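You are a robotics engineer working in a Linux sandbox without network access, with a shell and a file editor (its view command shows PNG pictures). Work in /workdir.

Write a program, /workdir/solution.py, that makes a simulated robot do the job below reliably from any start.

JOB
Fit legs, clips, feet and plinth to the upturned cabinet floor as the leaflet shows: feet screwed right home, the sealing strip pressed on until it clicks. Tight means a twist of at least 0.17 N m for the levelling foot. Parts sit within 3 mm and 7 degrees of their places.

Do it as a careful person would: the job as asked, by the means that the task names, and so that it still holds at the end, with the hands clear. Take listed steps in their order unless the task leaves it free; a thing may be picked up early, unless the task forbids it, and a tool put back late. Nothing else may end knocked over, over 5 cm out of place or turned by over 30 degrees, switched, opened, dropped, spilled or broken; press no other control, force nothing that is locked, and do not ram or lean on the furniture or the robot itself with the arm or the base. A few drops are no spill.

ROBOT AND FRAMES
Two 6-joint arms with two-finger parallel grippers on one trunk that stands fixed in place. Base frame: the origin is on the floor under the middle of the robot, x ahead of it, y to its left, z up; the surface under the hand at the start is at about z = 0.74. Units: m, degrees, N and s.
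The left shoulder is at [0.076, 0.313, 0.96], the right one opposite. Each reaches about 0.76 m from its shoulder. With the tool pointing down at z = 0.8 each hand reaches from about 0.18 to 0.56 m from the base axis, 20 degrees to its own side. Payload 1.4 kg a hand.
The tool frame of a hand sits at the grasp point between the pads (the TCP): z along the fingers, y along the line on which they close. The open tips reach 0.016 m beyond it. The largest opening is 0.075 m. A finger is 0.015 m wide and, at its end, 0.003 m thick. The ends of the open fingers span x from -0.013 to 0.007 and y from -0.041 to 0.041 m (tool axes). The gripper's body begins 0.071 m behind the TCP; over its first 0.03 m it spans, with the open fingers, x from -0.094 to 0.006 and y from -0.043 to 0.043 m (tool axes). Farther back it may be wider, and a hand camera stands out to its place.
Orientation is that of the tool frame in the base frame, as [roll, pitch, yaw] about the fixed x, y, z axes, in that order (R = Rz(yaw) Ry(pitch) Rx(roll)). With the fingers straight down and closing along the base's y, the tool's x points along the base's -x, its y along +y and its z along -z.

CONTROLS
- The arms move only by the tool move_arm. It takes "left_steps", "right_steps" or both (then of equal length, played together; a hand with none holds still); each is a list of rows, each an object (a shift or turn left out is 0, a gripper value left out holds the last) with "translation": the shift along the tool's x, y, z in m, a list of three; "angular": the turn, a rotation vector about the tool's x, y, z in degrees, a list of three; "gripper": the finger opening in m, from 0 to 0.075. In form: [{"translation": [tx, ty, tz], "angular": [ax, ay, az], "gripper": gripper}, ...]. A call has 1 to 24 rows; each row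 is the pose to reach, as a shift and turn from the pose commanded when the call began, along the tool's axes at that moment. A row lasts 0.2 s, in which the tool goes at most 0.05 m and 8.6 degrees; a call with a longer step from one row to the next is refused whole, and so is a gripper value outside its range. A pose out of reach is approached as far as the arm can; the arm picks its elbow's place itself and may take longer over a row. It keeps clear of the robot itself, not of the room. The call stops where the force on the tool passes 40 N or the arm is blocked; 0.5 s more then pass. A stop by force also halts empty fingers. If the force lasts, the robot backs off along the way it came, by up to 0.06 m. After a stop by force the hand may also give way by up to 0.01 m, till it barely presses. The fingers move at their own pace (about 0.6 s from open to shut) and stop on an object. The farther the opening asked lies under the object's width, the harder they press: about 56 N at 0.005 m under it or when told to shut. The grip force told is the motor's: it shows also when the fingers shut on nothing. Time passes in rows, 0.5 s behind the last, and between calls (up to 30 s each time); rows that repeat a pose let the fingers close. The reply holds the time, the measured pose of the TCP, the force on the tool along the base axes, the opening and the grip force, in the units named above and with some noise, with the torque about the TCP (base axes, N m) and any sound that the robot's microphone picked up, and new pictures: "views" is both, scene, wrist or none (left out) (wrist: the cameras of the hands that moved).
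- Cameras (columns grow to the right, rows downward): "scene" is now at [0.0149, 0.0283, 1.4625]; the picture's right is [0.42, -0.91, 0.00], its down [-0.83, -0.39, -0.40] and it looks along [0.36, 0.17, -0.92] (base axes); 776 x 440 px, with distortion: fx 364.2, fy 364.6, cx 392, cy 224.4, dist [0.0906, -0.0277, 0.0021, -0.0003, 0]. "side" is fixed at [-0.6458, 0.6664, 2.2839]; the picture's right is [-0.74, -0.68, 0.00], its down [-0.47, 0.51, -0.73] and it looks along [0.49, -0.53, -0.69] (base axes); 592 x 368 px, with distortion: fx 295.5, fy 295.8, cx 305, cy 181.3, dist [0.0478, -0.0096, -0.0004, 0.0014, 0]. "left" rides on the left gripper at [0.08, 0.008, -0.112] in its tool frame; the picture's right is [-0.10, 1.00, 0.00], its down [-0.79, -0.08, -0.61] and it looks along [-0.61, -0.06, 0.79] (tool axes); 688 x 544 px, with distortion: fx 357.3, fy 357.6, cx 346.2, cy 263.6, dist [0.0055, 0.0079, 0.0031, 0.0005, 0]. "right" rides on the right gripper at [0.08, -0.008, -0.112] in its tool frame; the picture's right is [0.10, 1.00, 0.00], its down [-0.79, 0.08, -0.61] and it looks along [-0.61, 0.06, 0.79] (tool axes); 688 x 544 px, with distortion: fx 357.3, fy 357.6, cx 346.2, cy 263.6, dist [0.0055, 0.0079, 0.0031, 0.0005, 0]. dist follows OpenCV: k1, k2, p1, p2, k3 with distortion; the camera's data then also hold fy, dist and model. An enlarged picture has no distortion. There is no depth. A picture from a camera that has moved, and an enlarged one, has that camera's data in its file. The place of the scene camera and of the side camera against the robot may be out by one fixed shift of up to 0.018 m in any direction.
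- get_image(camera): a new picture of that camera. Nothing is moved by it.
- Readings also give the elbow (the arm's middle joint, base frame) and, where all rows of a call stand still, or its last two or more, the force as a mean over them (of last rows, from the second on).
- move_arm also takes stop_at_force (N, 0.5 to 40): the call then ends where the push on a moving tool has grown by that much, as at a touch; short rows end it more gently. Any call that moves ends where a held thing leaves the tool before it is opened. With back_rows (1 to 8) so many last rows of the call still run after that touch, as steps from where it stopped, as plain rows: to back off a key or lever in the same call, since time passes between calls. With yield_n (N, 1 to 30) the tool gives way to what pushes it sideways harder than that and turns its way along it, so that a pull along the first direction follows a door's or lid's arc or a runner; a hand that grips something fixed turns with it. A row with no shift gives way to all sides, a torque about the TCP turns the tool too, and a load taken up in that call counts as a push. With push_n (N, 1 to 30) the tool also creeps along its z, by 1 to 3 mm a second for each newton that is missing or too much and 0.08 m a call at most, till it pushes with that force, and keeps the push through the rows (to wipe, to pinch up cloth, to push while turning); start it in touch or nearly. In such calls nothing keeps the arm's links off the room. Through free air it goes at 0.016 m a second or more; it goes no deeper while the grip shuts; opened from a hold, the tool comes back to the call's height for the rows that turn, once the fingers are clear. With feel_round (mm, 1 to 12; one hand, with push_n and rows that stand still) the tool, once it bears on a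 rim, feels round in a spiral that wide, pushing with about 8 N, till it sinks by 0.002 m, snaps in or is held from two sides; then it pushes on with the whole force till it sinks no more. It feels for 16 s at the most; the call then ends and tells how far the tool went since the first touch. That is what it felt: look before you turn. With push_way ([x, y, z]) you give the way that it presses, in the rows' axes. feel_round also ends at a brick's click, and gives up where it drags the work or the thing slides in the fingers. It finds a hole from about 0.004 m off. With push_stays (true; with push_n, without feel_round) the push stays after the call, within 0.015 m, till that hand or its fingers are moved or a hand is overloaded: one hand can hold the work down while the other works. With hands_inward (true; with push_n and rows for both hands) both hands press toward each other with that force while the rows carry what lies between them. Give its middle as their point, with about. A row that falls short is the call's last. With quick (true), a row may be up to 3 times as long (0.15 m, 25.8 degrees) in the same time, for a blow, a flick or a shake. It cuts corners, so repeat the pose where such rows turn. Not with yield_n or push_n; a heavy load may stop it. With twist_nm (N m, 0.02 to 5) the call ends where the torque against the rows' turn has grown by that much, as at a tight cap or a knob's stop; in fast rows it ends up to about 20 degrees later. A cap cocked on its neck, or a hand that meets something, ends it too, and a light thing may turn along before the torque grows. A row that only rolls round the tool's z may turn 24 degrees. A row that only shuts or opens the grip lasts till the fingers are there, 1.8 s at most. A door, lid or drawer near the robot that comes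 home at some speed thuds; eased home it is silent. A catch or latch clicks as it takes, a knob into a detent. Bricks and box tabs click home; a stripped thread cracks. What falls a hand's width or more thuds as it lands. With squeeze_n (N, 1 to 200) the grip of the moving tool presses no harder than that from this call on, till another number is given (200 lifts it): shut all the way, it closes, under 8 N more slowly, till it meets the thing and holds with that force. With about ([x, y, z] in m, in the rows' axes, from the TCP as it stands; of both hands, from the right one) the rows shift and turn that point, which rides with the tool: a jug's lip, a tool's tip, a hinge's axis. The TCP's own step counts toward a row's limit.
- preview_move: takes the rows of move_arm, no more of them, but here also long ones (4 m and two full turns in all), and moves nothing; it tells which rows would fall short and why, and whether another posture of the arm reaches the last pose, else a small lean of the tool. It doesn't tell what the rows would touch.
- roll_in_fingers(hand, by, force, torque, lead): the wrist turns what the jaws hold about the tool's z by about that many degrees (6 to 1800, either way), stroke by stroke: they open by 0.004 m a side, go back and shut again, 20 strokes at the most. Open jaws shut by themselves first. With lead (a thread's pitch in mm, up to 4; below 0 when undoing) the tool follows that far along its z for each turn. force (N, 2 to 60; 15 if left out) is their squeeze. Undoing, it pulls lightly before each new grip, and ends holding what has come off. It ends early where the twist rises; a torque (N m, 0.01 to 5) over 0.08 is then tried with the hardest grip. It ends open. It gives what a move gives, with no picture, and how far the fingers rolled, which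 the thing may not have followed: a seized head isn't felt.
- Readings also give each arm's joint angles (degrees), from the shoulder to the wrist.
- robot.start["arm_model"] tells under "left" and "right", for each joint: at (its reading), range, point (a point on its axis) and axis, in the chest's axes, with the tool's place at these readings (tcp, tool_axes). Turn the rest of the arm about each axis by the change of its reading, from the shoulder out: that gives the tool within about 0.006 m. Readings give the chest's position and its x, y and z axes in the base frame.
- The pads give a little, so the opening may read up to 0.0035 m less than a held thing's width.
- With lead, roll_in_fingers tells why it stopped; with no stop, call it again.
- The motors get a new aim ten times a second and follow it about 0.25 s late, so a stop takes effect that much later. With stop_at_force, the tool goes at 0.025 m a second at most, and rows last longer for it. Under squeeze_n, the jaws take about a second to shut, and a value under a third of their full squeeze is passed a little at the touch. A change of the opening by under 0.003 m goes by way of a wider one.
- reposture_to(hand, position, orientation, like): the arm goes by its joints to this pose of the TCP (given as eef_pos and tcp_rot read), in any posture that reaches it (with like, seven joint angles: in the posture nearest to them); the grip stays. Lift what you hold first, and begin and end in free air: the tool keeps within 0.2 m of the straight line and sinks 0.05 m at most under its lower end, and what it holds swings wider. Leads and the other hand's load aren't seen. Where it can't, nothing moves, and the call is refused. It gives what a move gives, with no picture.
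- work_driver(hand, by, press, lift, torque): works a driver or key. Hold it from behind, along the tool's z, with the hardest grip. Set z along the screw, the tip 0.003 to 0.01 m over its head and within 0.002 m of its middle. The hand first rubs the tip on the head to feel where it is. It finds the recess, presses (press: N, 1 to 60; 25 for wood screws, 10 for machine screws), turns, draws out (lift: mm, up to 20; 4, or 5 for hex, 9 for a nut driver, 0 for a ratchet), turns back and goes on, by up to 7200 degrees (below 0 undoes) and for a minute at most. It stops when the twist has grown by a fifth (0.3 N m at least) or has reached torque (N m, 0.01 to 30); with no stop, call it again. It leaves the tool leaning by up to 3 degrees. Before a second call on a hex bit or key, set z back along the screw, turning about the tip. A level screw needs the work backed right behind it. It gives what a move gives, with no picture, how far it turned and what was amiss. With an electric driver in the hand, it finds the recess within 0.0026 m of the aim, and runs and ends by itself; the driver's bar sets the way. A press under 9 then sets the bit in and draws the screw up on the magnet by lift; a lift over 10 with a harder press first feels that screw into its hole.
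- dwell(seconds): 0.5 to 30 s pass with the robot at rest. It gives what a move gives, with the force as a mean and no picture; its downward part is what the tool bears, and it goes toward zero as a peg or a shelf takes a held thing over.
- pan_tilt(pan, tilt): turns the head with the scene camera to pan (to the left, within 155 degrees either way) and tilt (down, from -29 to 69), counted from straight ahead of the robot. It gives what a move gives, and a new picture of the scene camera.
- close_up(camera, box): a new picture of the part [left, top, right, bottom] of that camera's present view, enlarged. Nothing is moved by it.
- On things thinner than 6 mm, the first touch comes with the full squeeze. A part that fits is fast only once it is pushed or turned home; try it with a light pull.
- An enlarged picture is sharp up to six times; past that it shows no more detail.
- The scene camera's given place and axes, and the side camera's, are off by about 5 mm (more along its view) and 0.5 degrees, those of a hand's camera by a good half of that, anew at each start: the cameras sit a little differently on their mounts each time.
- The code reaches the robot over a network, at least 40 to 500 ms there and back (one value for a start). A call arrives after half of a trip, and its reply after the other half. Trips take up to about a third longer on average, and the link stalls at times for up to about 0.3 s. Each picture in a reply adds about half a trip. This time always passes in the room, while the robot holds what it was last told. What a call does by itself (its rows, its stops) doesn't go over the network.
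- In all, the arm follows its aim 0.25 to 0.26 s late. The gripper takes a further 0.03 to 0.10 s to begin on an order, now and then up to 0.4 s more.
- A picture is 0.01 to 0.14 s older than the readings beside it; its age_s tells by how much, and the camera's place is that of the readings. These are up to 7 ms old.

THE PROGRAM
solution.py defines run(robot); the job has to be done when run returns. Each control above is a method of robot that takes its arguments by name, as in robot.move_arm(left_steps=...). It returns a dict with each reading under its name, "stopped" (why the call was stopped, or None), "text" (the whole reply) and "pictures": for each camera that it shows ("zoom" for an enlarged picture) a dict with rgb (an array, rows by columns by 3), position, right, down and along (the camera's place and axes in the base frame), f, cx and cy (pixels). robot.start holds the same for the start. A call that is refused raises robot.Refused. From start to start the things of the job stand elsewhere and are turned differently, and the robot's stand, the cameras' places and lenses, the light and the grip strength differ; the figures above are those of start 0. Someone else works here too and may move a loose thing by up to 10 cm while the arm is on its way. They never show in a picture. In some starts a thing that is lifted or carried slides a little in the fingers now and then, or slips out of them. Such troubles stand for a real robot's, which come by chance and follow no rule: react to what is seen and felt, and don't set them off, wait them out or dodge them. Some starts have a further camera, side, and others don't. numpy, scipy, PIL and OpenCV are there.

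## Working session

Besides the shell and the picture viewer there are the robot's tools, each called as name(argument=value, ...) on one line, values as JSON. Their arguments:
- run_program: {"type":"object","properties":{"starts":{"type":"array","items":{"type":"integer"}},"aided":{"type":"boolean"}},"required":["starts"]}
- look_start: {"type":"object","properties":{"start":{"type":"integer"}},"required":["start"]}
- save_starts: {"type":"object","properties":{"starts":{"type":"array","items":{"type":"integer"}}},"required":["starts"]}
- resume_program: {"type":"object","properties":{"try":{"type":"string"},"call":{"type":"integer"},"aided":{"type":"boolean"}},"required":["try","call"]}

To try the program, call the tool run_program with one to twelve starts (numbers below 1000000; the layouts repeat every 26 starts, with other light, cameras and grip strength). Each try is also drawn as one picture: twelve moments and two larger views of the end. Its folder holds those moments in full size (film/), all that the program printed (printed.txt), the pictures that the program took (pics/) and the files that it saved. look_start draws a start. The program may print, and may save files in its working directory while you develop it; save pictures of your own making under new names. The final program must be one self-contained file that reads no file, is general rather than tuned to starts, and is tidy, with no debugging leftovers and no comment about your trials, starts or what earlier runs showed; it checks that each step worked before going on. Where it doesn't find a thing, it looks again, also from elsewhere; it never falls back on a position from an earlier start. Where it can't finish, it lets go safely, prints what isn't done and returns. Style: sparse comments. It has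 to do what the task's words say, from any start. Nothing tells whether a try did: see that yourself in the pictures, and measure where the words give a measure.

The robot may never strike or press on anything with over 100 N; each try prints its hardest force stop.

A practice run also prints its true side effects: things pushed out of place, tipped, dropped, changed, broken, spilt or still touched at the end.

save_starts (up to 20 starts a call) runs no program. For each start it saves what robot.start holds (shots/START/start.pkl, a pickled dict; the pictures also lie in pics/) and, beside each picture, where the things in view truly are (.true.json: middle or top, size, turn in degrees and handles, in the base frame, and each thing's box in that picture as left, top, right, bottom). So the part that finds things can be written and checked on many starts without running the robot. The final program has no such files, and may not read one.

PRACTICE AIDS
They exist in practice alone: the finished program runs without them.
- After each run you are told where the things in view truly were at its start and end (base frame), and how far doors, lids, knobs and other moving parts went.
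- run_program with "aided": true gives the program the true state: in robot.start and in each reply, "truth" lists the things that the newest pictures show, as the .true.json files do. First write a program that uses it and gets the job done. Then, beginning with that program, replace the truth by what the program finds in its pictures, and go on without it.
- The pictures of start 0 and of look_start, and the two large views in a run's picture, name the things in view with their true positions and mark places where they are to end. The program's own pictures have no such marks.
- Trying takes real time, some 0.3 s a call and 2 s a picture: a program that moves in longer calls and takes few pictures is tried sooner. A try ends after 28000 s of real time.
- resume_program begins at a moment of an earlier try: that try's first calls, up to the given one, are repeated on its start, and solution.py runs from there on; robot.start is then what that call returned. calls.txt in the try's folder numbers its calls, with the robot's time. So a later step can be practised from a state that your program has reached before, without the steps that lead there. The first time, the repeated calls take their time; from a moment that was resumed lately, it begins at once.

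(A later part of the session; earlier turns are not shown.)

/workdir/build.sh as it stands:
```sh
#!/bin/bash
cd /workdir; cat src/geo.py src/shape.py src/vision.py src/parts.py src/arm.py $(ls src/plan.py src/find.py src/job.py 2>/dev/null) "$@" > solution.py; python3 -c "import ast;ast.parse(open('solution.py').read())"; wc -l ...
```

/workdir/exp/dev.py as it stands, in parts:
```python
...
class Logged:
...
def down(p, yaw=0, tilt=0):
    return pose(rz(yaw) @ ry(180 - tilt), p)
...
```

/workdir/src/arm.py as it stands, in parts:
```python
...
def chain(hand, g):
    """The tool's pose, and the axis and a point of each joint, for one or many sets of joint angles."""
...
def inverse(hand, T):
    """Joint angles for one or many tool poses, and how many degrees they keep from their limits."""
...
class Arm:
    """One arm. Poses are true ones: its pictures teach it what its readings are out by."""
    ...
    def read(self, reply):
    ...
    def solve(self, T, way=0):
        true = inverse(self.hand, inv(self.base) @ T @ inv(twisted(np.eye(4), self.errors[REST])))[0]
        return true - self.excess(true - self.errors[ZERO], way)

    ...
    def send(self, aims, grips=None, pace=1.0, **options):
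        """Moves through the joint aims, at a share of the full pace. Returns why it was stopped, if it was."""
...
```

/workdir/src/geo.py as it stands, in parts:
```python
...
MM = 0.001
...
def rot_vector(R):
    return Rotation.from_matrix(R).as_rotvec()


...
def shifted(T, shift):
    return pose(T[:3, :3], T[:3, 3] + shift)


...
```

```bash
cd /workdir && for s in 0 7; do grep -E "^(big|small|again|dwell|[0-9]+ [0-9]+ )" runs/007_start$s/printed.txt | cut -c1-175 | head -50; done
```

```text
big  [ 0.17  0.94 -0.27  5.17 -3.32  1.29] [ 0.22  0.15 -0.23 -0.72  0.71  1.13] [ 1.  1. -1. -1.  1.  1.]
small [ 0.29 -0.21 -0.07  1.88 -1.12  1.06] [-0.14  0.43 -0.9   1.08  0.07  0.59] [-1.  1. -1.  1.  1.  1.]
again [ 0.14  0.05  0.03  0.99 -0.56  1.15] [-0.04  0.12 -0.43  0.72 -0.57  0.57] [-1.  1. -1.  1. -1.  1.]
dwell [ 0.14  0.05  0.03  0.79 -0.46  1.12] [-0.05  0.1  -0.37  0.68 -0.57  0.56]
big  [0.   0.02 0.2  0.18 0.24 1.02] [ 0.03  0.11 -0.31  0.68 -0.46 -0.82] [ 1.  1. -1.  1. -1. -1.]
small [-0.22  0.12 -0.15  0.91  0.88  0.21] [-0.1  -0.22  0.07 -0.51 -0.26 -0.49] [-1. -1.  1. -1. -1. -1.]
again [ 0.06 -0.18  0.03 -1.48 -0.36 -0.29] [-0.05 -0.32  0.02 -0.4   0.43  0.57] [-1. -1. -1. -1.  1.  1.]
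dwell [ 0.17 -0.28  0.13 -2.15 -0.52 -0.23] [-0.08 -0.35  0.08 -0.3   0.34  0.43]
big  [ 0.07  0.21 -0.29  1.36 -0.2  -0.94] [-0.11 -0.03  0.11 -0.79  0.36  0.83] [-1. -1.  1. -1.  1.  1.]
small [-0.03  0.19  0.3   1.05 -0.08 -0.29] [ 0.03  0.44 -0.27 -0.63 -0.38  0.37] [-1. -1. -1. -1. -1.  1.]
again [-0.31 -0.1   0.06 -0.56 -0.22 -0.83] [ 0.19 -0.07 -0.16 -0.54 -0.05 -0.44] [-1. -1. -1. -1. -1. -1.]
big  [-0.11 -0.12  0.26  0.43  0.35  0.45] [-0.01  0.29 -0.44  0.75 -0.31 -0.82] [-1.  1. -1.  1. -1. -1.]
small [ 0.1  -0.1  -0.31 -0.3   0.09  0.17] [-0.07  0.26 -0.25  0.61  0.31 -0.41] [ 1.  1. -1.  1.  1. -1.]
again [-0.03  0.01 -0.06 -0.4  -0.05  0.1 ] [-0.16  0.16 -0.08  0.41 -0.42  0.67] [ 1.  1. -1.  1. -1.  1.]
big  [ 0.09 -0.06 -0.39 -1.05  0.21 -0.12] [-0.1   0.14  0.    0.43  0.37 -0.36] [ 1.  1. -1.  1.  1. -1.]
small [ 0.02 -0.25  0.09 -1.   -0.41 -0.48] [ 0.12 -0.17 -0.13  0.56  0.46  0.58] [ 1. -1. -1.  1.  1.  1.]
again [ 0.21 -0.15 -0.01 -0.74 -0.17 -0.5 ] [-0.04 -0.18 -0.13  0.49  0.25  0.53] [ 1. -1. -1.  1.  1.  1.]
big  [ 0.2   0.21 -0.18  1.82  0.3   0.32] [-0.26 -0.15 -0.06  0.37 -0.62  0.57] [-1. -1.  1.  1. -1.  1.]
small [-0.1  -0.09 -0.08  1.03  0.55 -0.49] [-0.14  0.08 -0.08 -0.39 -0.36  0.59] [-1. -1.  1. -1. -1.  1.]
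again [-0.11 -0.41  0.02 -0.65  1.14 -0.14] [-0.21  0.49 -0.51 -0.07 -0.4   0.42] [-1.  1.  1. -1. -1.  1.]
big  [-0.09  0.36 -0.33  1.57 -1.09 -0.84] [ 0.2  -0.03  0.09 -0.83  0.72  1.04] [ 1. -1.  1. -1.  1.  1.]
small [-0.11 -0.13  0.14 -0.35  0.28  0.33] [ 0.08 -0.23  0.11  0.71  0.5   0.51] [ 1. -1.  1.  1.  1.  1.]
again [ 0.04 -0.33 -0.05 -2.67  0.65 -0.99] [ 0.02 -0.3   0.15  0.32  0.27 -0.66] [ 1. -1.  1.  1.  1.  1.]
big  [ 0.12  0.17  0.07 -0.08 -0.5   0.12] [-0.02  0.08 -0.01 -0.63 -0.57 -0.64] [-1.  1. -1. -1. -1. -1.]
small [-0.17  0.3  -0.3   0.79  0.56 -0.99] [-0.01 -0.17  0.35 -0.99 -0.32 -0.35] [ 1. -1.  1. -1. -1. -1.]
again [-0.09  0.09 -0.14  0.48  0.3  -0.98] [ 0.02 -0.05  0.21 -0.75  0.52  0.72] [ 1. -1.  1. -1.  1.  1.]
big  [ 0.13 -0.01  0.13 -0.37  1.53 -0.73] [-0.15  0.51 -0.3  -0.5  -0.7  -1.04] [-1.  1. -1. -1. -1. -1.]
big  [ 0.13 -0.17  0.32 -0.01 -1.77 -1.51] [ 0.17  0.37 -0.02  0.3  -0.35 -0.63] [ 1.  1. -1.  1. -1. -1.]
big  [ 0.04 -0.26  0.04 -0.21 -0.91  0.52] [ 0.22  0.25 -0.31  0.79  0.58  0.72] [ 1.  1. -1.  1.  1.  1.]
big  [ 0.    0.   -0.23  0.98  0.09 -1.14] [-0.09  0.06  0.06 -0.63  0.41  0.7 ] [ 1. -1.  1. -1.  1.  1.]
big  [ 0.1   0.04  0.11 -1.12  0.54 -1.24] [-0.15  0.22  0.13 -0.93 -0.57 -0.81] [-1.  1.  1. -1. -1. -1.]
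big  [-0.25  0.01  0.   -0.76  0.51 -0.25] [ 0.04  0.11  0.08  0.24 -0.22 -0.61] [ 1.  1. -1.  1. -1. -1.]
0 0 0.02 F [ 0.5 -0.2 -0.8] M [-0.02  0.02  0.03] lag [-0.02  0.02 -0.06 -0.2   0.01 -0.12] p [321.21 264.66 793.77] None
0 0 0.0 F [ 0.   0.3 -0.4] M [0.   0.05 0.01] lag [-0.05  0.26  0.14 -0.43  0.04 -0.05] p [322.5  264.67 775.4 ] None
0 0 -0.01 F [ 0.6 -0.4 26.3] M [0.   0.04 0.01] lag [-0.07  1.17  0.45 -2.35  0.06 -0.07] p [319.95 265.16 771.42] None
0 0 -0.02 F [ 3.2  0.  17.1] M [ 0.02  0.03 -0.03] lag [0. 0. 0. 0. 0. 0.] p [321.01 264.21 772.22] stopped in row 3 (left hand): the force on the tool passed its limit at 46 
80 0 0.02 F [-0.4  0.1  1.1] M [-0.02  0.    0.02] lag [-0.07 -0.17 -0.71 -0.03  0.65 -0.06] p [315.21 265.89 789.62] None
80 0 0.0 F [0.  0.5 4. ] M [ 0.02  0.06 -0.04] lag [-0.1  -0.06 -0.89 -0.36  0.63  0.01] p [313.   265.9  770.41] None
80 0 -0.01 F [-2.9  5.6 33. ] M [ 0.34 -0.01  0.03] lag [-0.46  0.73 -0.18 -3.13 -0.11 -0.57] p [309.45 265.82 766.75] None
80 0 -0.02 F [-2.9  5.4 26.9] M [ 0.27 -0.03  0.08] lag [0. 0. 0. 0. 0. 0.] p [311.31 265.27 768.52] stopped in row 2 (left hand): the force on the tool passed its limit at 59
0 35 0.02 F [-0.3  0.1  0.9] M [-0.01  0.   -0.02] lag [ 0.42 -1.05  0.91 -1.95  0.58 -0.07] p [427.88 266.97 787.53] None
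0 35 0.0 F [-0.2 -0.3  0.3] M [-0.01  0.03 -0.01] lag [ 0.12 -0.97  0.82 -1.91  0.43 -0.15] p [427.56 268.56 767.41] None
0 35 -0.01 F [-0.5 -0.7  4.4] M [-0.03  0.01  0.04] lag [0. 0. 0. 0. 0. 0.] p [431.14 268.01 766.29] stopped in row 3 (left hand): the force on the tool passed its limit at 40
45 30 0.02 F [-0.7 -0.7  0.7] M [0. 0. 0.] lag [ 0.33  0.01  0.57 -2.01  0.04  0.23] p [378.24 264.48 794.47] None
45 30 0.0 F [ 0.6 -0.3 -0.1] M [ 0.02  0.03 -0.03] lag [ 0.14 -0.09  0.43 -1.7   0.12  0.22] p [378.46 265.77 773.53] None
45 30 -0.01 F [-7.7 -2.8 27. ] M [-0.05  0.11  0.06] lag [ 0.18  0.94  0.7  -3.26  0.43 -0.07] p [377.64 267.11 768.93] None
45 30 -0.02 F [-4.7 -0.6 15.7] M [-0.03  0.01 -0.04] lag [0. 0. 0. 0. 0. 0.] p [377.88 267.18 769.53] stopped in row 3 (left hand): the force on the tool passed its limit at 5
big  [-0.17  0.19 -0.12  1.66  1.45 -0.81] [-0.23  0.49 -0.04 -0.64 -0.34  0.55] [-1.  1.  1. -1. -1.  1.]
small [ 0.18 -0.36  0.09 -1.38  0.95 -1.05] [-0.29  0.51 -0.22  0.59  0.19  0.28] [-1.  1. -1.  1.  1.  1.]
again [-0.01 -0.06 -0.07 -1.12  1.13 -1.04] [-0.25  0.33  0.05  0.19 -0.51 -0.72] [-1.  1. -1.  1. -1. -1.]
dwell [-0.04 -0.06 -0.17 -1.    0.42 -0.87] [-0.13  0.31  0.02  0.24 -0.43 -0.5 ]
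big  [-0.03  0.23  0.21  0.95  0.43 -0.78] [ 0.06 -0.15  0.24  0.11  0.34 -0.8 ] [ 1. -1.  1.  1.  1. -1.]
small [-0.03 -0.02 -0.14  0.49  0.06  0.56] [-0.01  0.26  0.03 -0.28 -0.41 -0.42] [-1.  1.  1. -1. -1. -1.]
again [-0.1  -0.02  0.14  0.25  0.43  0.28] [-0.03  0.25 -0.4   0.61 -0.36  0.49] [-1.  1.  1. -1. -1.  1.]
dwell [-0.1  -0.02  0.14 -0.23  0.63 -0.08] [-0.11  0.26 -0.3   0.51 -0.36  0.41]
big  [-0.15  0.11 -0.    1.47  0.67 -0.03] [-0.03 -0.13 -0.06 -0.45 -0.34  0.64] [-1. -1.  1. -1. -1.  1.]
small [ 0.09  0.08 -0.19  0.68  1.14  0.46] [-0.32  0.31 -0.44  0.75 -0.67 -0.66] [-1.  1. -1. -1. -1. -1.]
again [ 0.1   0.18 -0.19  0.58  1.05  0.51] [-0.33  0.22 -0.3   0.61 -0.71 -0.65] [-1.  1. -1. -1. -1. -1.]
big  [ 0.1  -0.14  0.05  0.41  0.45 -0.22] [-0.09  0.49 -0.53  0.72 -0.5  -0.72] [-1.  1. -1.  1. -1. -1.]
small [-0.13  0.13 -0.08  1.49  0.01 -0.33] [ 0.19  0.36  0.03  0.32  0.56 -0.36] [ 1.  1.  1.  1.  1. -1.]
again [ 0.07 -0.15  0.2  -0.81 -0.82 -0.52] [ 0.16  0.28 -0.06 -0.59  0.49  0.48] [ 1.  1. -1.  1.  1.  1.]
big  [-0.02 -0.21 -0.08 -1.06 -0.87 -0.9 ] [ 0.15  0.27  0.06  0.36  0.56 -0.42] [ 1.  1. -1.  1.  1. -1.]
small [-0.24  0.39  0.08  1.24 -0.19 -0.23] [ 0.21 -0.42  0.56 -0.06  0.5   0.67] [ 1. -1. -1.  1.  1.  1.]
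again [ 0.16  0.09  0.19 -0.04 -0.44  0.06] [ 0.04 -0.33  0.29 -0.46  0.26  0.41] [ 1. -1.  1. -1.  1.  1.]
big  [-0.15  0.18  0.02 -0.36  0.26  0.98] [-0.05  0.04 -0.01  0.39 -0.34  0.58] [-1. -1. -1.  1. -1.  1.]
small [-0.16  0.05  0.12  0.44  0.91  0.82] [-0.1  -0.28  0.03 -0.33 -0.31  0.43] [-1. -1.  1. -1. -1.  1.]
again [ 0.02  0.03  0.14 -0.4  -0.2  -0.75] [-0.02 -0.29  0.04  0.23  0.43 -0.72] [-1. -1. -1.  1.  1. -1.]
big  [-0.07  0.41 -0.17  1.75  0.29 -1.49] [ 0.   -0.03  0.26 -1.13  0.52  0.72] [ 1. -1.  1. -1.  1.  1.]
small [ 0.07 -0.27  0.09 -0.62 -0.39 -0.12] [ 0.   -0.11  0.09 -0.21  0.39 -0.64] [-1. -1.  1. -1.  1. -1.]
again [ 0.26 -0.19 -0.29 -1.37  0.36 -0.12] [-0.32  0.2  -0.03  0.53  0.11 -0.57] [-1.  1. -1.  1.  1. -1.]
big  [ 0.19  0.13  0.23  0.04 -0.39  0.51] [-0.09  0.09 -0.13  0.52 -0.69 -0.87] [-1.  1. -1.  1. -1. -1.]
small [ 0.01 -0.04  0.05  0.54 -0.01 -0.54] [ 0.03 -0.06  0.06 -0.46 -0.42 -0.58] [-1. -1.  1. -1. -1. -1.]
again [ 0.13 -0.34 -0.14 -0.9  -0.87  0.02] [ 0.03  0.45 -0.4  -0.08 -0.4  -0.45] [-1. -1.  1. -1. -1. -1.]
big  [ 0.12 -0.03  0.14 -2.07 -1.92  1.74] [-0.04 -0.27  0.31 -0.3  -0.55 -0.85] [ 1. -1.  1. -1. -1. -1.]
big  [ 0.29 -0.07 -0.03  0.18 -1.38 -0.81] [ 0.08  0.35 -0.19  0.6   0.36 -0.51] [-1.  1. -1.  1.  1. -1.]
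big  [-0.15  0.08  0.16 -0.13 -0.25  0.83] [ 0.07 -0.05  0.42  0.36  0.48  0.6 ] [ 1.  1.  1.  1.  1. -1.]
big  [ 0.03  0.15 -0.35  0.59 -0.9   0.45] [ 0.15 -0.35  0.19 -0.49  0.45  1.04] [ 1. -1.  1. -1.  1.  1.]
big  [-0.02 -0.06 -0.3   1.08  1.1   0.52] [-0.25  0.4  -0.63 -0.1  -0.49 -0.49] [-1.  1. -1. -1. -1. -1.]
big  [-0.07  0.01 -0.09 -0.02  0.32 -0.15] [ 0.02  0.27 -0.19  0.38  0.5  -0.54] [ 1.  1. -1.  1.  1. -1.]
0 0 0.02 F [-1.  -0.2  0.2] M [0.04 0.01 0.03] lag [ 0.16  0.08  0.09 -0.1  -0.22  0.06] p [316.23 148.67 794.52] None
0 0 0.0 F [0.1 0.4 1.4] M [-0.02  0.01 -0.03] lag [ 0.22  0.25  0.27 -0.53 -0.26  0.02] p [316.12 148.27 776.05] None
0 0 -0.01 F [ 2.   0.  17.9] M [ 0.   -0.14 -0.03] lag [ 0.12  1.05  0.39 -1.72 -0.17  0.02] p [315.33 149.56 770.96] None
0 0 -0.02 F [ 2.7 -0.1 30.8] M [ 0.01 -0.22 -0.03] lag [ 0.1   1.53  0.86 -4.05 -0.31 -0.  ] p [311.29 151.23 766.09] None
0 0 -0.035 F [ 3.7 -0.3 17.5] M [-0.03 -0.14  0.02] lag [0. 0. 0. 0. 0. 0.] p [314.86 150.24 770.66] stopped in row 3 (left hand): the force on the tool passed its limit at 57
80 0 0.02 F [0.1 0.2 1.1] M [ 0.   -0.03 -0.02] lag [ 0.19 -0.46 -0.9   0.67 -0.26  0.29] p [310.23 150.35 787.92] None
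80 0 0.0 F [ 0.4  4.8 25.5] M [ 0.01  0.   -0.03] lag [ 0.18  0.36 -0.48 -1.44 -0.46  0.27] p [306.72 150.87 773.85] None
80 0 -0.01 F [ 1.5  4.  20.6] M [ 0.   -0.01  0.01] lag [0. 0. 0. 0. 0. 0.] p [307.68 151.14 774.5 ] stopped in row 3 (left hand): the force on the tool passed its limit at 45
0 35 0.02 F [-0.1  0.   0.6] M [0.01 0.01 0.  ] lag [ 0.25 -0.53 -0.38 -0.12  0.19 -0.05] p [420.39 154.93 787.22] None
0 35 0.0 F [-9.   2.1 25.6] M [-0.01  0.12 -0.02] lag [ 0.41  0.52 -0.45  0.46  1.3  -0.3 ] p [426.2  154.68 776.16] None
0 35 -0.01 F [-3.8  0.7 13.4] M [-0.02  0.09 -0.01] lag [0. 0. 0. 0. 0. 0.] p [435.14 152.41 778.08] stopped in row 3 (left hand): the force on the tool passed its limit at 40
45 30 0.02 F [0.2 0.2 0.5] M [0.04 0.03 0.03] lag [-0.07 -0.01 -0.46 -0.7  -0.94 -0.08] p [369.14 153.88 790.74] None
45 30 0.0 F [-2.1 -1.4 10.3] M [-0.02  0.03 -0.01] lag [-0.02  0.54 -0.59 -2.1  -0.4   0.  ] p [365.56 157.66 773.55] None
45 30 -0.01 F [-5.4 -4.9 30. ] M [0.01 0.11 0.01] lag [ 0.31  1.16 -0.08 -3.95  0.43 -0.46] p [364.07 158.81 769.08] None
45 30 -0.02 F [-2.6 -3.6 19. ] M [-0.02  0.05 -0.06] lag [0. 0. 0. 0. 0. 0.] p [365.91 157.54 772.45] stopped in row 3 (left hand): the force on the tool passed its limit at 4
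```

```bash
cd /workdir && cat > exp/e5.py <<'E'
def sync(A, g):
    T = chain(A.hand, g)[0]; A.sent = g
    A.read(A.robot.reposture_to(hand=A.hand, position=T[:3, 3].tolist(), orientation=Rotation.from_matrix(T[:3, :3]).as_euler('xyz', degrees=True).tolist()))
def run(robot):
    robot = Logged(robot)
    A = Arm(robot, 'left')
    g0 = A.solve(down([0.42, 0.3, 0.95], 0, 15))
    sync(A, g0); print('sync', np.degrees(A.sent - A.g)); print(A.reply['text'][-300:], file=open('t.txt', 'w'))
    rng = np.random.default_rng(0)
    for k in range(16):
        g = g0 + np.radians(rng.uniform(-6, 6, 6)); d = g - A.sent
        A.send([g] * (1 + k % 2 * 2)); print('big', k % 2, np.degrees(d).round(1), np.degrees(A.sent - A.g) * np.sign(d))
    A.send([g0 - 0.05, g0]); 
    for k in range(3):
        A.read(robot.dwell(seconds=2)); print('dwell', np.degrees(A.sent - A.g))
    g = g0
    for s in [1] * 5 + [-1] * 12:
        g = g + s * np.radians([0.1, 0.1, 0.1, 0.15, 0.15, 0.2]); A.send([g]); print('step', np.degrees(g - g0), np.degrees(A.g - g0))
    for k in range(6):
        s = (-1) ** k
        A.send([g0 + s * 0.01, g0]); print('from', s, np.degrees(A.sent - A.g))
    for k in range(4):
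        s = (-1) ** k; z = np.radians([0.2, 0.4, 0.4, 0.8, 0.8, 1])
        A.send([g0 + s * 0.03] + [g0 + s * (-1) ** i * z * f for i, f in enumerate((2, 2, 1.6, 1.2, 0.9, 0.6, 0.3))] + [g0]); print('dither', s, np.degrees(A.sent - A.g))
E
./build.sh exp/dev.py exp/e5.py
```

```text
876 solution.py
```

run_program(starts=[7,24])

```text
start 7: the program ran to its end; ended at 82 s after 48 calls; force stops 0; side effects: none; picture: runs/008_start7/film.png
truly, at the start (base frame, m): cabinet floor middle [0.346, 0.151, 0.759], turned -88.0 degrees; cabinet leg middle [0.433, 0.431, 0.768], turned 12.0 degrees; plinth clip middle [0.211, 0.364, 0.762], turned 131.0 degrees; cabinet leg middle [0.447, -0.127, 0.799], turned 162.0 degrees; plinth clip middle [0.28, -0.195, 0.762], turned -40.0 degrees; cabinet leg middle [0.283, 0.347, 0.799], turned 97.0 degrees; cabinet leg middle [0.308, -0.064, 0.799], turned 1.0 degrees; plinth middle [0.325, 0.552, 0.802], turned 180.0 degrees; levelling foot middle [0.563, 0.422, 0.755], turned 133.0 degrees; levelling foot middle [0.521, -0.121, 0.755], turned -76.0 degrees; levelling foot middle [0.316, 0.457, 0.767], turned -94.0 degrees; levelling foot middle [0.389, -0.311, 0.761], turned 75.0 degrees; sealing strip middle [0.343, -0.255, 0.759], turned 2.0 degrees; parts board middle [0.325, 0.47, 0.756], turned -90.0 degrees; parts board middle [0.34, -0.17, 0.755], turned -88.0 degrees
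truly, at the end (base frame, m): cabinet floor middle [0.346, 0.151, 0.759], turned -88.0 degrees; cabinet leg middle [0.433, 0.431, 0.768], turned 12.0 degrees; plinth clip middle [0.211, 0.364, 0.762], turned 131.0 degrees; cabinet leg middle [0.447, -0.127, 0.799], turned 162.0 degrees; plinth clip middle [0.28, -0.195, 0.762], turned -40.0 degrees; cabinet leg middle [0.283, 0.347, 0.799], turned 97.0 degrees; cabinet leg middle [0.308, -0.064, 0.799], turned 1.0 degrees; plinth middle [0.325, 0.552, 0.802], turned 180.0 degrees; levelling foot middle [0.563, 0.422, 0.755], turned 133.0 degrees; levelling foot middle [0.521, -0.121, 0.755], turned -76.0 degrees; levelling foot middle [0.316, 0.457, 0.767], turned -94.0 degrees; levelling foot middle [0.389, -0.311, 0.761], turned 75.0 degrees; sealing strip middle [0.343, -0.255, 0.759], turned 2.0 degrees; parts board middle [0.34, -0.17, 0.755], turned -88.0 degrees; leaflet middle [0.629, 0.16, 0.873], turned -90.0 degrees; parts board middle [0.325, 0.47, 0.756], turned -90.0 degrees
0.22  0.01]
big 1 [ 1.3 -6.6 -6.5  6.4 -4.1  3.6] [-0.07  0.13 -0.1   0.03  0.22  0.5 ]
big 0 [-6.1  5.9  4.7 -7.8  7.8 -6.8] [0.03 0.5  0.01 1.21 0.89 1.09]
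big 1 [ 3.  -8.2 -4.   6.7 -7.8 -0.1] [0.04 0.07 0.16 0.32 0.41 0.39]
big 0 [ 0.8  0.6 -4.3 -2.6  0.8  7.4] [0.14 0.26 0.22 0.67 0.34 1.22]
big 1 [-2.5  8.9  3.3 -5.7  4.   3.1] [-0.08  0.82 -0.3   0.7   0.51  0.6 ]
big 0 [ 2.9  0.1  1.6  3.8 -0.1  0.8] [ 0.17  0.53  0.15  0.61 -0.2   0.75]
big 1 [ 6.1 -5.9  3.1  0.9 -1.1 -2.5] [ 0.13  0.13  0.42 -0.12  0.25  0.43]
big 0 [-6.4  3.3 -0.6  5.2 -5.  -0.7] [-0.04  0.2  -0.18  0.68  0.76  0.48]
big 1 [ 6.2  2.8 -8.4 -0.8 10.4  2.7] [-0.07 -0.36 -0.62  0.54  0.27  0.47]
dwell [0.04 0.08 0.23 0.48 0.22 0.42]
dwell [0.02 0.01 0.29 0.4  0.22 0.4 ]
dwell [0.02 0.03 0.22 0.45 0.22 0.4 ]
step [0.1  0.1  0.1  0.15 0.15 0.2 ] [ 0.07 -0.09  0.03 -0.43  0.01 -0.31]
step [0.2 0.2 0.2 0.3 0.3 0.4] [-0.03  0.26 -0.02 -0.13 -0.09 -0.32]
step [0.3  0.3  0.3  0.45 0.45 0.6 ] [ 0.17  0.27  0.2   0.03  0.14 -0.22]
step [0.4 0.4 0.4 0.6 0.6 0.8] [0.34 0.3  0.34 0.37 0.49 0.33]
step [0.5  0.5  0.5  0.75 0.75 1.  ] [0.25 0.26 0.62 0.32 0.36 0.24]
step [0.4 0.4 0.4 0.6 0.6 0.8] [0.28 0.46 0.37 0.38 0.39 0.37]
step [0.3  0.3  0.3  0.45 0.45 0.6 ] [0.3  0.55 0.1  0.46 0.37 0.29]
step [0.2 0.2 0.2 0.3 0.3 0.4] [ 0.22  0.6  -0.11  0.52  0.38  0.31]
step [0.1  0.1  0.1  0.15 0.15 0.2 ] [-0.    0.48 -0.    0.43  0.25  0.19]
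step [ 0.  0.  0.  0. -0.  0.] [-0.16  0.34 -0.19  0.45  0.14  0.13]
step [-0.1  -0.1  -0.1  -0.15 -0.15 -0.2 ] [-0.14  0.39 -0.42  0.43  0.14  0.15]
step [-0.2 -0.2 -0.2 -0.3 -0.3 -0.4] [-0.35  0.25 -0.47  0.43 -0.09  0.05]
step [-0.3  -0.3  -0.3  -0.45 -0.45 -0.6 ] [-0.3   0.02 -0.33  0.11 -0.1   0.  ]
step [-0.4 -0.4 -0.4 -0.6 -0.6 -0.8] [-0.44  0.06 -0.77  0.12 -0.24 -0.13]
step [-0.5  -0.5  -0.5  -0.75 -0.75 -1.  ] [-0.61 -0.09 -0.69 -0.11 -0.6  -0.69]
step [-0.6 -0.6 -0.6 -0.9 -0.9 -1.2] [-0.49 -0.19 -0.73 -0.38 -0.5  -0.66]
step [-0.7  -0.7  -0.7  -1.05 -1.05 -1.4 ] [-0.84 -0.38 -0.65 -0.46 -0.78 -0.9 ]
from 1 [ 0.26 -0.05  0.19  0.06  0.21  0.73]
from -1 [ 0.24 -0.01  0.01 -0.01  0.2   0.72]
from 1 [ 0.07 -0.06  0.02 -0.06 -0.    0.35]
from -1 [ 0.08  0.09  0.   -0.09  0.    0.37]
from 1 [-0.15 -0.2   0.3  -0.11 -0.19  0.04]
from -1 [-0.01 -0.07  0.32 -0.06 -0.08  0.08]
dither 1 [ 0.08 -0.21  0.17 -0.36 -0.13 -0.12]
dither -1 [ 0.21 -0.05 -0.19  0.14  0.11  0.39]
dither 1 [ 0.03 -0.18  0.07 -0.09 -0.09  0.03]
dither -1 [ 0.02 -0.04 -0.09  0.12  0.03  0.11]

start 24: the program ran to its end; ended at 62 s after 48 calls; force stops 0; side effects: none; picture: runs/008_start24/film.png
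truly, at the start (base frame, m): cabinet floor middle [0.345, 0.26, 0.759], turned -90.0 degrees; cabinet leg middle [0.398, 0.417, 0.772], turned 87.0 degrees; plinth clip middle [0.202, 0.581, 0.762], turned -17.0 degrees; cabinet leg middle [0.392, 0.067, 0.799], turned -60.0 degrees; plinth clip middle [0.185, 0.016, 0.762], turned 15.0 degrees; cabinet leg middle [0.25, 0.47, 0.768], turned -64.0 degrees; cabinet leg middle [0.285, 0.003, 0.799], turned 145.0 degrees; plinth middle [0.325, 0.652, 0.802], turned 180.0 degrees; levelling foot middle [0.52, 0.59, 0.755], turned 129.0 degrees; levelling foot middle [0.477, 0.016, 0.767], turned -165.0 degrees; levelling foot middle [0.325, 0.744, 0.755], turned -150.0 degrees; levelling foot middle [0.295, -0.213, 0.755], turned -70.0 degrees; sealing strip middle [0.261, -0.124, 0.759], turned -176.0 degrees; parts board middle [0.315, -0.054, 0.755], turned -90.0 degrees; parts board middle [0.325, 0.57, 0.756], turned -90.0 degrees
truly, at the end (base frame, m): cabinet floor middle [0.345, 0.26, 0.759], turned -90.0 degrees; cabinet leg middle [0.398, 0.417, 0.772], turned 87.0 degrees; plinth clip middle [0.202, 0.581, 0.762], turned -17.0 degrees; cabinet leg middle [0.392, 0.067, 0.799], turned -60.0 degrees; plinth clip middle [0.185, 0.016, 0.762], turned 15.0 degrees; cabinet leg middle [0.25, 0.47, 0.768], turned -64.0 degrees; cabinet leg middle [0.285, 0.003, 0.799], turned 145.0 degrees; plinth middle [0.325, 0.652, 0.802], turned 180.0 degrees; levelling foot middle [0.52, 0.59, 0.755], turned 129.0 degrees; levelling foot middle [0.477, 0.016, 0.767], turned -165.0 degrees; levelling foot middle [0.325, 0.744, 0.755], turned -150.0 degrees; levelling foot middle [0.295, -0.213, 0.755], turned -70.0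 degrees; sealing strip middle [0.261, -0.124, 0.759], turned -176.0 degrees; parts board middle [0.315, -0.054, 0.755], turned -90.0 degrees; leaflet middle [0.613, 0.305, 0.873], turned -92.0 degrees; parts board middle [0.325, 0.57, 0.756], turned -90.0 degrees
[ 1.3 -6.6 -6.5  6.4 -4.1  3.6] [-0.    0.    0.22  0.2   0.4   0.57]
big 0 [-6.1  5.9  4.7 -7.8  7.8 -6.8] [-0.03  0.13  0.29  1.22  1.01  0.94]
big 1 [ 3.  -8.2 -4.   6.7 -7.8 -0.1] [-0.1   0.08 -0.08  0.19  0.51  0.44]
big 0 [ 0.8  0.6 -4.3 -2.6  0.8  7.4] [-0.07 -0.18 -0.8   1.34  0.23  1.21]
big 1 [-2.5  8.9  3.3 -5.7  4.   3.1] [-0.09 -0.33  0.38  0.63  0.57  0.7 ]
big 0 [ 2.9  0.1  1.6  3.8 -0.1  0.8] [ 0.19 -0.11  0.56  0.44 -0.22  0.66]
big 1 [ 6.1 -5.9  3.1  0.9 -1.1 -2.5] [ 0.42 -0.01 -0.22  0.5  -0.06  0.33]
big 0 [-6.4  3.3 -0.6  5.2 -5.  -0.7] [0.09 0.6  0.19 0.76 0.88 0.6 ]
big 1 [ 6.2  2.8 -8.4 -0.8 10.4  2.7] [ 0.28  0.34 -0.02  0.42  0.4   0.72]
dwell [-0.34  0.74 -0.2   0.16  0.22  0.06]
dwell [-0.34  0.76 -0.27  0.21  0.22  0.06]
dwell [-0.34  0.78 -0.34  0.26  0.22  0.06]
step [0.1  0.1  0.1  0.15 0.15 0.2 ] [ 0.43 -0.43  0.24 -0.12 -0.02 -0.07]
step [0.2 0.2 0.2 0.3 0.3 0.4] [ 0.4  -0.02  0.06  0.17 -0.03 -0.1 ]
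step [0.3  0.3  0.3  0.45 0.45 0.6 ] [0.51 0.18 0.07 0.45 0.3  0.39]
step [0.4 0.4 0.4 0.6 0.6 0.8] [0.47 0.26 0.1  0.44 0.32 0.46]
step [0.5  0.5  0.5  0.75 0.75 1.  ] [0.52 0.52 0.34 0.54 0.5  0.41]
step [0.4 0.4 0.4 0.6 0.6 0.8] [0.28 0.46 0.35 0.49 0.49 0.37]
step [0.3  0.3  0.3  0.45 0.45 0.6 ] [0.18 0.54 0.02 0.55 0.5  0.37]
step [0.2 0.2 0.2 0.3 0.3 0.4] [0.06 0.36 0.24 0.41 0.39 0.35]
step [0.1  0.1  0.1  0.15 0.15 0.2 ] [-0.    0.4  -0.01  0.41  0.4   0.38]
step [ 0.  0.  0.  0. -0.  0.] [-0.16  0.36 -0.09  0.43  0.19  0.33]
step [-0.1  -0.1  -0.1  -0.15 -0.15 -0.2 ] [-0.11  0.34 -0.34  0.4   0.08  0.28]
step [-0.2 -0.2 -0.2 -0.3 -0.3 -0.4] [-0.08 -0.03 -0.11  0.14  0.19  0.31]
step [-0.3  -0.3  -0.3  -0.45 -0.45 -0.6 ] [-0.35  0.06 -0.43  0.17 -0.27 -0.24]
step [-0.4 -0.4 -0.4 -0.6 -0.6 -0.8] [-0.3   0.01 -0.54  0.03 -0.31 -0.38]
step [-0.5  -0.5  -0.5  -0.75 -0.75 -1.  ] [-0.35 -0.25 -0.57 -0.07 -0.23 -0.43]
step [-0.6 -0.6 -0.6 -0.9 -0.9 -1.2] [-0.63 -0.21 -0.82 -0.07 -0.48 -0.6 ]
step [-0.7  -0.7  -0.7  -1.05 -1.05 -1.4 ] [-0.64 -0.35 -0.87 -0.36 -0.54 -1.09]
from 1 [-0.06 -0.25  0.05  0.2   0.22  0.42]
from -1 [ 0.05 -0.08  0.32  0.16  0.2   0.34]
from 1 [ 0.   -0.18  0.07 -0.09  0.05  0.19]
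from -1 [ 0.08 -0.02  0.14 -0.13  0.18  0.27]
from 1 [-0.02 -0.23  0.07  0.05  0.02  0.08]
from -1 [ 0.3  -0.09 -0.13  0.22  0.03  0.1 ]
dither 1 [ 0.05 -0.21 -0.25  0.35 -0.09  0.05]
dither -1 [ 0.13 -0.08  0.03  0.04  0.09  0.32]
dither 1 [-0.06 -0.18  0.19 -0.31 -0.09  0.04]
dither -1 [ 0.11  0.08  0.47 -0.05  0.    0.01]
```

```bash
cd /workdir && head -48 runs/008_start7/printed.txt | cut -c1-140;  head -20 runs/008_start24/printed.txt | cut -c1-140
```

```text
sync [ 0.01  0.24 -0.13 -0.91  0.09 -1.93]
big 0 [ 1.6 -2.8 -5.5 -5.8  3.8  5. ] [ 0.07  0.63 -0.65  1.44  0.59  0.93]
big 1 [ -0.4   5.5   6.   11.    0.  -10.9] [0.02 0.3  0.14 0.32 0.33 0.51]
big 0 [ 3.  -8.4  2.2 -9.1  0.6  6.5] [-0.01  0.84  1.19  1.95  0.4   1.15]
big 1 [-6.7  4.7 -8.4 -0.6 -2.3  1.3] [ 0.23  0.1  -0.26  0.72  0.69  0.49]
big 0 [ 3.8 -0.5 11.6 10.3  0.2  0. ] [ 0.26  0.28  0.51  0.45 -0.21  0.49]
big 1 [  0.9   0.1 -10.3  -3.1  -1.9  -4.1] [ 0.41 -0.06 -0.62  0.98  0.22  0.24]
big 0 [-2.4  6.   9.6 -4.4  0.6  0.1] [-0.29  0.34  0.25  1.08  0.22  0.01]
big 1 [ 1.3 -6.6 -6.5  6.4 -4.1  3.6] [-0.07  0.13 -0.1   0.03  0.22  0.5 ]
big 0 [-6.1  5.9  4.7 -7.8  7.8 -6.8] [0.03 0.5  0.01 1.21 0.89 1.09]
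big 1 [ 3.  -8.2 -4.   6.7 -7.8 -0.1] [0.04 0.07 0.16 0.32 0.41 0.39]
big 0 [ 0.8  0.6 -4.3 -2.6  0.8  7.4] [0.14 0.26 0.22 0.67 0.34 1.22]
big 1 [-2.5  8.9  3.3 -5.7  4.   3.1] [-0.08  0.82 -0.3   0.7   0.51  0.6 ]
big 0 [ 2.9  0.1  1.6  3.8 -0.1  0.8] [ 0.17  0.53  0.15  0.61 -0.2   0.75]
big 1 [ 6.1 -5.9  3.1  0.9 -1.1 -2.5] [ 0.13  0.13  0.42 -0.12  0.25  0.43]
big 0 [-6.4  3.3 -0.6  5.2 -5.  -0.7] [-0.04  0.2  -0.18  0.68  0.76  0.48]
big 1 [ 6.2  2.8 -8.4 -0.8 10.4  2.7] [-0.07 -0.36 -0.62  0.54  0.27  0.47]
dwell [0.04 0.08 0.23 0.48 0.22 0.42]
dwell [0.02 0.01 0.29 0.4  0.22 0.4 ]
dwell [0.02 0.03 0.22 0.45 0.22 0.4 ]
step [0.1  0.1  0.1  0.15 0.15 0.2 ] [ 0.07 -0.09  0.03 -0.43  0.01 -0.31]
step [0.2 0.2 0.2 0.3 0.3 0.4] [-0.03  0.26 -0.02 -0.13 -0.09 -0.32]
step [0.3  0.3  0.3  0.45 0.45 0.6 ] [ 0.17  0.27  0.2   0.03  0.14 -0.22]
step [0.4 0.4 0.4 0.6 0.6 0.8] [0.34 0.3  0.34 0.37 0.49 0.33]
step [0.5  0.5  0.5  0.75 0.75 1.  ] [0.25 0.26 0.62 0.32 0.36 0.24]
step [0.4 0.4 0.4 0.6 0.6 0.8] [0.28 0.46 0.37 0.38 0.39 0.37]
step [0.3  0.3  0.3  0.45 0.45 0.6 ] [0.3  0.55 0.1  0.46 0.37 0.29]
step [0.2 0.2 0.2 0.3 0.3 0.4] [ 0.22  0.6  -0.11  0.52  0.38  0.31]
step [0.1  0.1  0.1  0.15 0.15 0.2 ] [-0.    0.48 -0.    0.43  0.25  0.19]
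step [ 0.  0.  0.  0. -0.  0.] [-0.16  0.34 -0.19  0.45  0.14  0.13]
step [-0.1  -0.1  -0.1  -0.15 -0.15 -0.2 ] [-0.14  0.39 -0.42  0.43  0.14  0.15]
step [-0.2 -0.2 -0.2 -0.3 -0.3 -0.4] [-0.35  0.25 -0.47  0.43 -0.09  0.05]
step [-0.3  -0.3  -0.3  -0.45 -0.45 -0.6 ] [-0.3   0.02 -0.33  0.11 -0.1   0.  ]
step [-0.4 -0.4 -0.4 -0.6 -0.6 -0.8] [-0.44  0.06 -0.77  0.12 -0.24 -0.13]
step [-0.5  -0.5  -0.5  -0.75 -0.75 -1.  ] [-0.61 -0.09 -0.69 -0.11 -0.6  -0.69]
step [-0.6 -0.6 -0.6 -0.9 -0.9 -1.2] [-0.49 -0.19 -0.73 -0.38 -0.5  -0.66]
step [-0.7  -0.7  -0.7  -1.05 -1.05 -1.4 ] [-0.84 -0.38 -0.65 -0.46 -0.78 -0.9 ]
from 1 [ 0.26 -0.05  0.19  0.06  0.21  0.73]
from -1 [ 0.24 -0.01  0.01 -0.01  0.2   0.72]
from 1 [ 0.07 -0.06  0.02 -0.06 -0.    0.35]
from -1 [ 0.08  0.09  0.   -0.09  0.    0.37]
from 1 [-0.15 -0.2   0.3  -0.11 -0.19  0.04]
from -1 [-0.01 -0.07  0.32 -0.06 -0.08  0.08]
dither 1 [ 0.08 -0.21  0.17 -0.36 -0.13 -0.12]
dither -1 [ 0.21 -0.05 -0.19  0.14  0.11  0.39]
dither 1 [ 0.03 -0.18  0.07 -0.09 -0.09  0.03]
dither -1 [ 0.02 -0.04 -0.09  0.12  0.03  0.11]
sync [-0.18  0.54 -0.35 -0.89 -0.11 -1.92]
big 0 [ 1.6 -2.8 -5.5 -5.8  3.8  5. ] [0.28 0.06 0.49 0.74 0.93 1.03]
big 1 [ -0.4   5.5   6.   11.    0.  -10.9] [0.2  0.27 0.12 0.15 0.27 0.78]
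big 0 [ 3.  -8.4  2.2 -9.1  0.6  6.5] [0.06 0.01 0.18 1.67 0.52 0.94]
big 1 [-6.7  4.7 -8.4 -0.6 -2.3  1.3] [-0.19  0.6   0.16  0.88  0.33  0.6 ]
big 0 [ 3.8 -0.5 11.6 10.3  0.2  0. ] [-0.2   0.25  0.33  1.09 -0.16  0.13]
big 1 [  0.9   0.1 -10.3  -3.1  -1.9  -4.1] [ 0.12 -0.27  0.11  0.15  0.19  0.41]
big 0 [-2.4  6.   9.6 -4.4  0.6  0.1] [-0.12  0.5  -0.37  0.63  0.2  -0.17]
big 1 [ 1.3 -6.6 -6.5  6.4 -4.1  3.6] [-0.    0.    0.22  0.2   0.4   0.57]
big 0 [-6.1  5.9  4.7 -7.8  7.8 -6.8] [-0.03  0.13  0.29  1.22  1.01  0.94]
big 1 [ 3.  -8.2 -4.   6.7 -7.8 -0.1] [-0.1   0.08 -0.08  0.19  0.51  0.44]
big 0 [ 0.8  0.6 -4.3 -2.6  0.8  7.4] [-0.07 -0.18 -0.8   1.34  0.23  1.21]
big 1 [-2.5  8.9  3.3 -5.7  4.   3.1] [-0.09 -0.33  0.38  0.63  0.57  0.7 ]
big 0 [ 2.9  0.1  1.6  3.8 -0.1  0.8] [ 0.19 -0.11  0.56  0.44 -0.22  0.66]
big 1 [ 6.1 -5.9  3.1  0.9 -1.1 -2.5] [ 0.42 -0.01 -0.22  0.5  -0.06  0.33]
big 0 [-6.4  3.3 -0.6  5.2 -5.  -0.7] [0.09 0.6  0.19 0.76 0.88 0.6 ]
big 1 [ 6.2  2.8 -8.4 -0.8 10.4  2.7] [ 0.28  0.34 -0.02  0.42  0.4   0.72]
dwell [-0.34  0.74 -0.2   0.16  0.22  0.06]
dwell [-0.34  0.76 -0.27  0.21  0.22  0.06]
dwell [-0.34  0.78 -0.34  0.26  0.22  0.06]
```

```bash
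cd /workdir && cat > exp/e5.py <<'E'
def sync(A, g):
    T = chain(A.hand, g)[0]; A.sent = g
    A.read(A.robot.reposture_to(hand=A.hand, position=T[:3, 3].tolist(), orientation=Rotation.from_matrix(T[:3, :3]).as_euler('xyz', degrees=True).tolist()))
def run(robot):
    robot = Logged(robot)
    A = Arm(robot, 'left')
    g0 = A.solve(down([0.42, 0.3, 1.0], 0, 15))
    sync(A, g0)
    def show(tag):
        S, T = chain('left', A.sent)[0], chain('left', A.g)[0]
        print(tag, '%.1f' % A.reply['t'], (T[:3, 3] - S[:3, 3]) * 1e3, np.degrees(rot_vector(T[:3, :3] @ S[:3, :3].T)))
    def by(d, n=1, hold=0, **kw):
        S = chain('left', A.sent)[0]
        a = [inverse('left', shifted(S, np.array(d) * MM * (i + 1) / n))[0] for i in range(n)]
        A.send(a + a[-1:] * hold, **kw)
    for k in range(6): by([0, 0, 0]); show('hold1')
    for k in range(5): by([0, 0, 0], 5); show('hold5')
    for k in range(10): by([0, 0, -0.2]); show('0.2')
    for k in range(10): by([0, 0, -2]); show('2')
    for k in range(6): by([0, 0, -2], hold=3); show('2h')
    for k in range(6): by([0, 0, -10], 10); show('10/10')
    for k in range(6): by([0, 0, -4], 2, stop_at_force=30); show('stop')
    for k in range(4): A.read(robot.dwell(seconds=1)); show('dwell')
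    print(A.reply['text'])
E
./build.sh exp/dev.py exp/e5.py
```

```text
876 solution.py
```

run_program(starts=[7], aided=true)

```text
start 7: the program ran to its end; ended at 92 s after 54 calls; force stops 0; side effects: none; picture: runs/009_start7/film.png
truly, at the start (base frame, m): cabinet floor middle [0.346, 0.151, 0.759], turned -88.0 degrees; cabinet leg middle [0.433, 0.431, 0.768], turned 12.0 degrees; plinth clip middle [0.211, 0.364, 0.762], turned 131.0 degrees; cabinet leg middle [0.447, -0.127, 0.799], turned 162.0 degrees; plinth clip middle [0.28, -0.195, 0.762], turned -40.0 degrees; cabinet leg middle [0.283, 0.347, 0.799], turned 97.0 degrees; cabinet leg middle [0.308, -0.064, 0.799], turned 1.0 degrees; plinth middle [0.325, 0.552, 0.802], turned 180.0 degrees; levelling foot middle [0.563, 0.422, 0.755], turned 133.0 degrees; levelling foot middle [0.521, -0.121, 0.755], turned -76.0 degrees; levelling foot middle [0.316, 0.457, 0.767], turned -94.0 degrees; levelling foot middle [0.389, -0.311, 0.761], turned 75.0 degrees; sealing strip middle [0.343, -0.255, 0.759], turned 2.0 degrees; parts board middle [0.325, 0.47, 0.756], turned -90.0 degrees; parts board middle [0.34, -0.17, 0.755], turned -88.0 degrees
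truly, at the end (base frame, m): cabinet floor middle [0.346, 0.151, 0.759], turned -88.0 degrees; cabinet leg middle [0.433, 0.431, 0.768], turned 12.0 degrees; plinth clip middle [0.211, 0.364, 0.762], turned 131.0 degrees; cabinet leg middle [0.447, -0.127, 0.799], turned 162.0 degrees; plinth clip middle [0.28, -0.195, 0.762], turned -40.0 degrees; cabinet leg middle [0.283, 0.347, 0.799], turned 97.0 degrees; cabinet leg middle [0.308, -0.064, 0.799], turned 1.0 degrees; plinth middle [0.325, 0.552, 0.802], turned 180.0 degrees; levelling foot middle [0.563, 0.422, 0.755], turned 133.0 degrees; levelling foot middle [0.521, -0.121, 0.755], turned -76.0 degrees; levelling foot middle [0.316, 0.457, 0.767], turned -94.0 degrees; levelling foot middle [0.389, -0.311, 0.761], turned 75.0 degrees; sealing strip middle [0.343, -0.255, 0.759], turned 2.0 degrees; parts board middle [0.34, -0.17, 0.755], turned -88.0 degrees; parts board middle [0.325, 0.47, 0.756], turned -90.0 degrees; leaflet middle [0.629, 0.16, 0.873], turned -90.0 degrees
32] [-0.  -0.1 -0.5]
0.2 27.1 [ 0.52 -0.6   1.42] [-0.  -0.1 -0.4]
0.2 28.4 [-0.38 -0.1   0.42] [ 0.   0.2 -0.3]
0.2 29.7 [-0.48 -0.1   0.52] [ 0.   0.2 -0.3]
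0.2 30.9 [-0.48 -0.1   0.62] [ 0.   0.2 -0.3]
0.2 32.2 [-1.78 -0.6  -0.48] [ 0.   0.6 -0.4]
2 33.4 [-1.68 -0.9   0.52] [ 0.   0.5 -0.4]
2 34.6 [-1.58 -0.2  -0.08] [ 0.   0.6 -0.3]
2 35.9 [-2.08 -0.4  -0.78] [ 0.   0.7 -0.3]
2 37.1 [-1.38 -0.6   0.02] [ 0.   0.6 -0.4]
2 38.4 [-1.88 -1.    0.12] [ 0.   0.7 -0.4]
2 39.6 [-1.58 -0.8  -0.48] [ 0.   0.7 -0.4]
2 41.1 [-1.28 -0.3  -0.58] [ 0.   0.7 -0.3]
2 42.3 [-1.68 -1.2  -0.48] [ 0.   0.7 -0.4]
2 43.5 [-1.18 -1.    0.02] [ 0.   0.7 -0.4]
2 44.9 [-1.28 -0.8  -0.08] [ 0.   0.7 -0.4]
2h 46.7 [-1.48 -0.3  -0.78] [ 0.   0.7 -0.3]
2h 48.6 [-2.08 -0.7  -0.28] [ 0.   0.7 -0.4]
2h 50.5 [-2.08 -0.9  -0.68] [ 0.   0.8 -0.4]
2h 52.3 [-1.48 -0.5   0.22] [ 0.   0.6 -0.4]
2h 54.1 [-1.78 -1.    0.12] [ 0.   0.6 -0.4]
2h 56.0 [-1.28 -0.8   0.72] [ 0.   0.6 -0.4]
10/10 59.1 [-2.18 -0.5   0.42] [ 0.   0.7 -0.4]
10/10 62.2 [-1.68 -0.4   1.02] [ 0.   0.5 -0.3]
10/10 65.3 [-0.98 -1.    2.22] [ 0.   0.3 -0.4]
10/10 68.3 [-1.98 -0.4   1.92] [ 0.   0.4 -0.3]
10/10 71.5 [-1.68 -0.6   2.52] [ 0.   0.3 -0.4]
10/10 74.5 [-1.18  0.1   2.42] [ 0.   0.3 -0.3]
stop 76.0 [-2.08 -0.2   1.92] [ 0.   0.3 -0.3]
stop 77.4 [-1.48 -0.2   2.12] [ 0.   0.4 -0.3]
stop 78.9 [-1.08 -0.2   2.32] [ 0.   0.3 -0.3]
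stop 80.4 [-1.78  0.    2.32] [ 0.   0.4 -0.3]
stop 81.8 [-1.98 -0.7   1.52] [ 0.   0.4 -0.4]
stop 83.3 [-1.28  0.    1.52] [ 0.   0.3 -0.3]
dwell 85.4 [-0.98  0.    1.32] [ 0.   0.3 -0.3]
dwell 87.5 [-1.08  0.    1.22] [ 0.   0.3 -0.3]
dwell 89.6 [-1.18 -0.    1.02] [ 0.   0.3 -0.3]
dwell 91.6 [-1.18 -0.2   0.92] [ 0.   0.3 -0.3]
t: 91.6
left_eef_pos: [0.4202, 0.2998, 0.8854]
left_tcp_rot: [180.0, 15.3, 179.7]
left_ft_force: [-0.6, -0.3, 0.5]
left_mean force: [-0.29, 0.09, 0.52]
left_moment: [0.0, 0.02, -0.01]
left_width: 0.0749
left_grasp_force: 0.0
left_joint angles: [0.0, 17.9, 0.0, 105.0, 41.9, 90.0, -0.3]
left_elbow: [0.161, 0.3, 1.2111]
right_eef_pos: [0.3254, -0.2244, 0.9611]
right_tcp_rot: [179.4, 0.2, -179.5]
right_ft_force: [-1.1, -0.4, -0.8]
right_mean force: [0.06, -0.14, 0.12]
right_moment: [0.02, 0.04, 0.04]
right_width: 0.0749
right_grasp_force: 0.1
right_joint angles: [13.5, 9.9, 0.0, 98.0, 71.7, 89.5, 13.0]
right_elbow: [0.124, -0.2851, 1.22]
chest position: [-0.0001, 0.0001, 0.9599]
chest axes: [[1.0, 0.0, 0.0], [0.0, 1.0, 0.0], [0.0, 0.0, 1.0]]
head pan, tilt: [21.9, 66.7]
```

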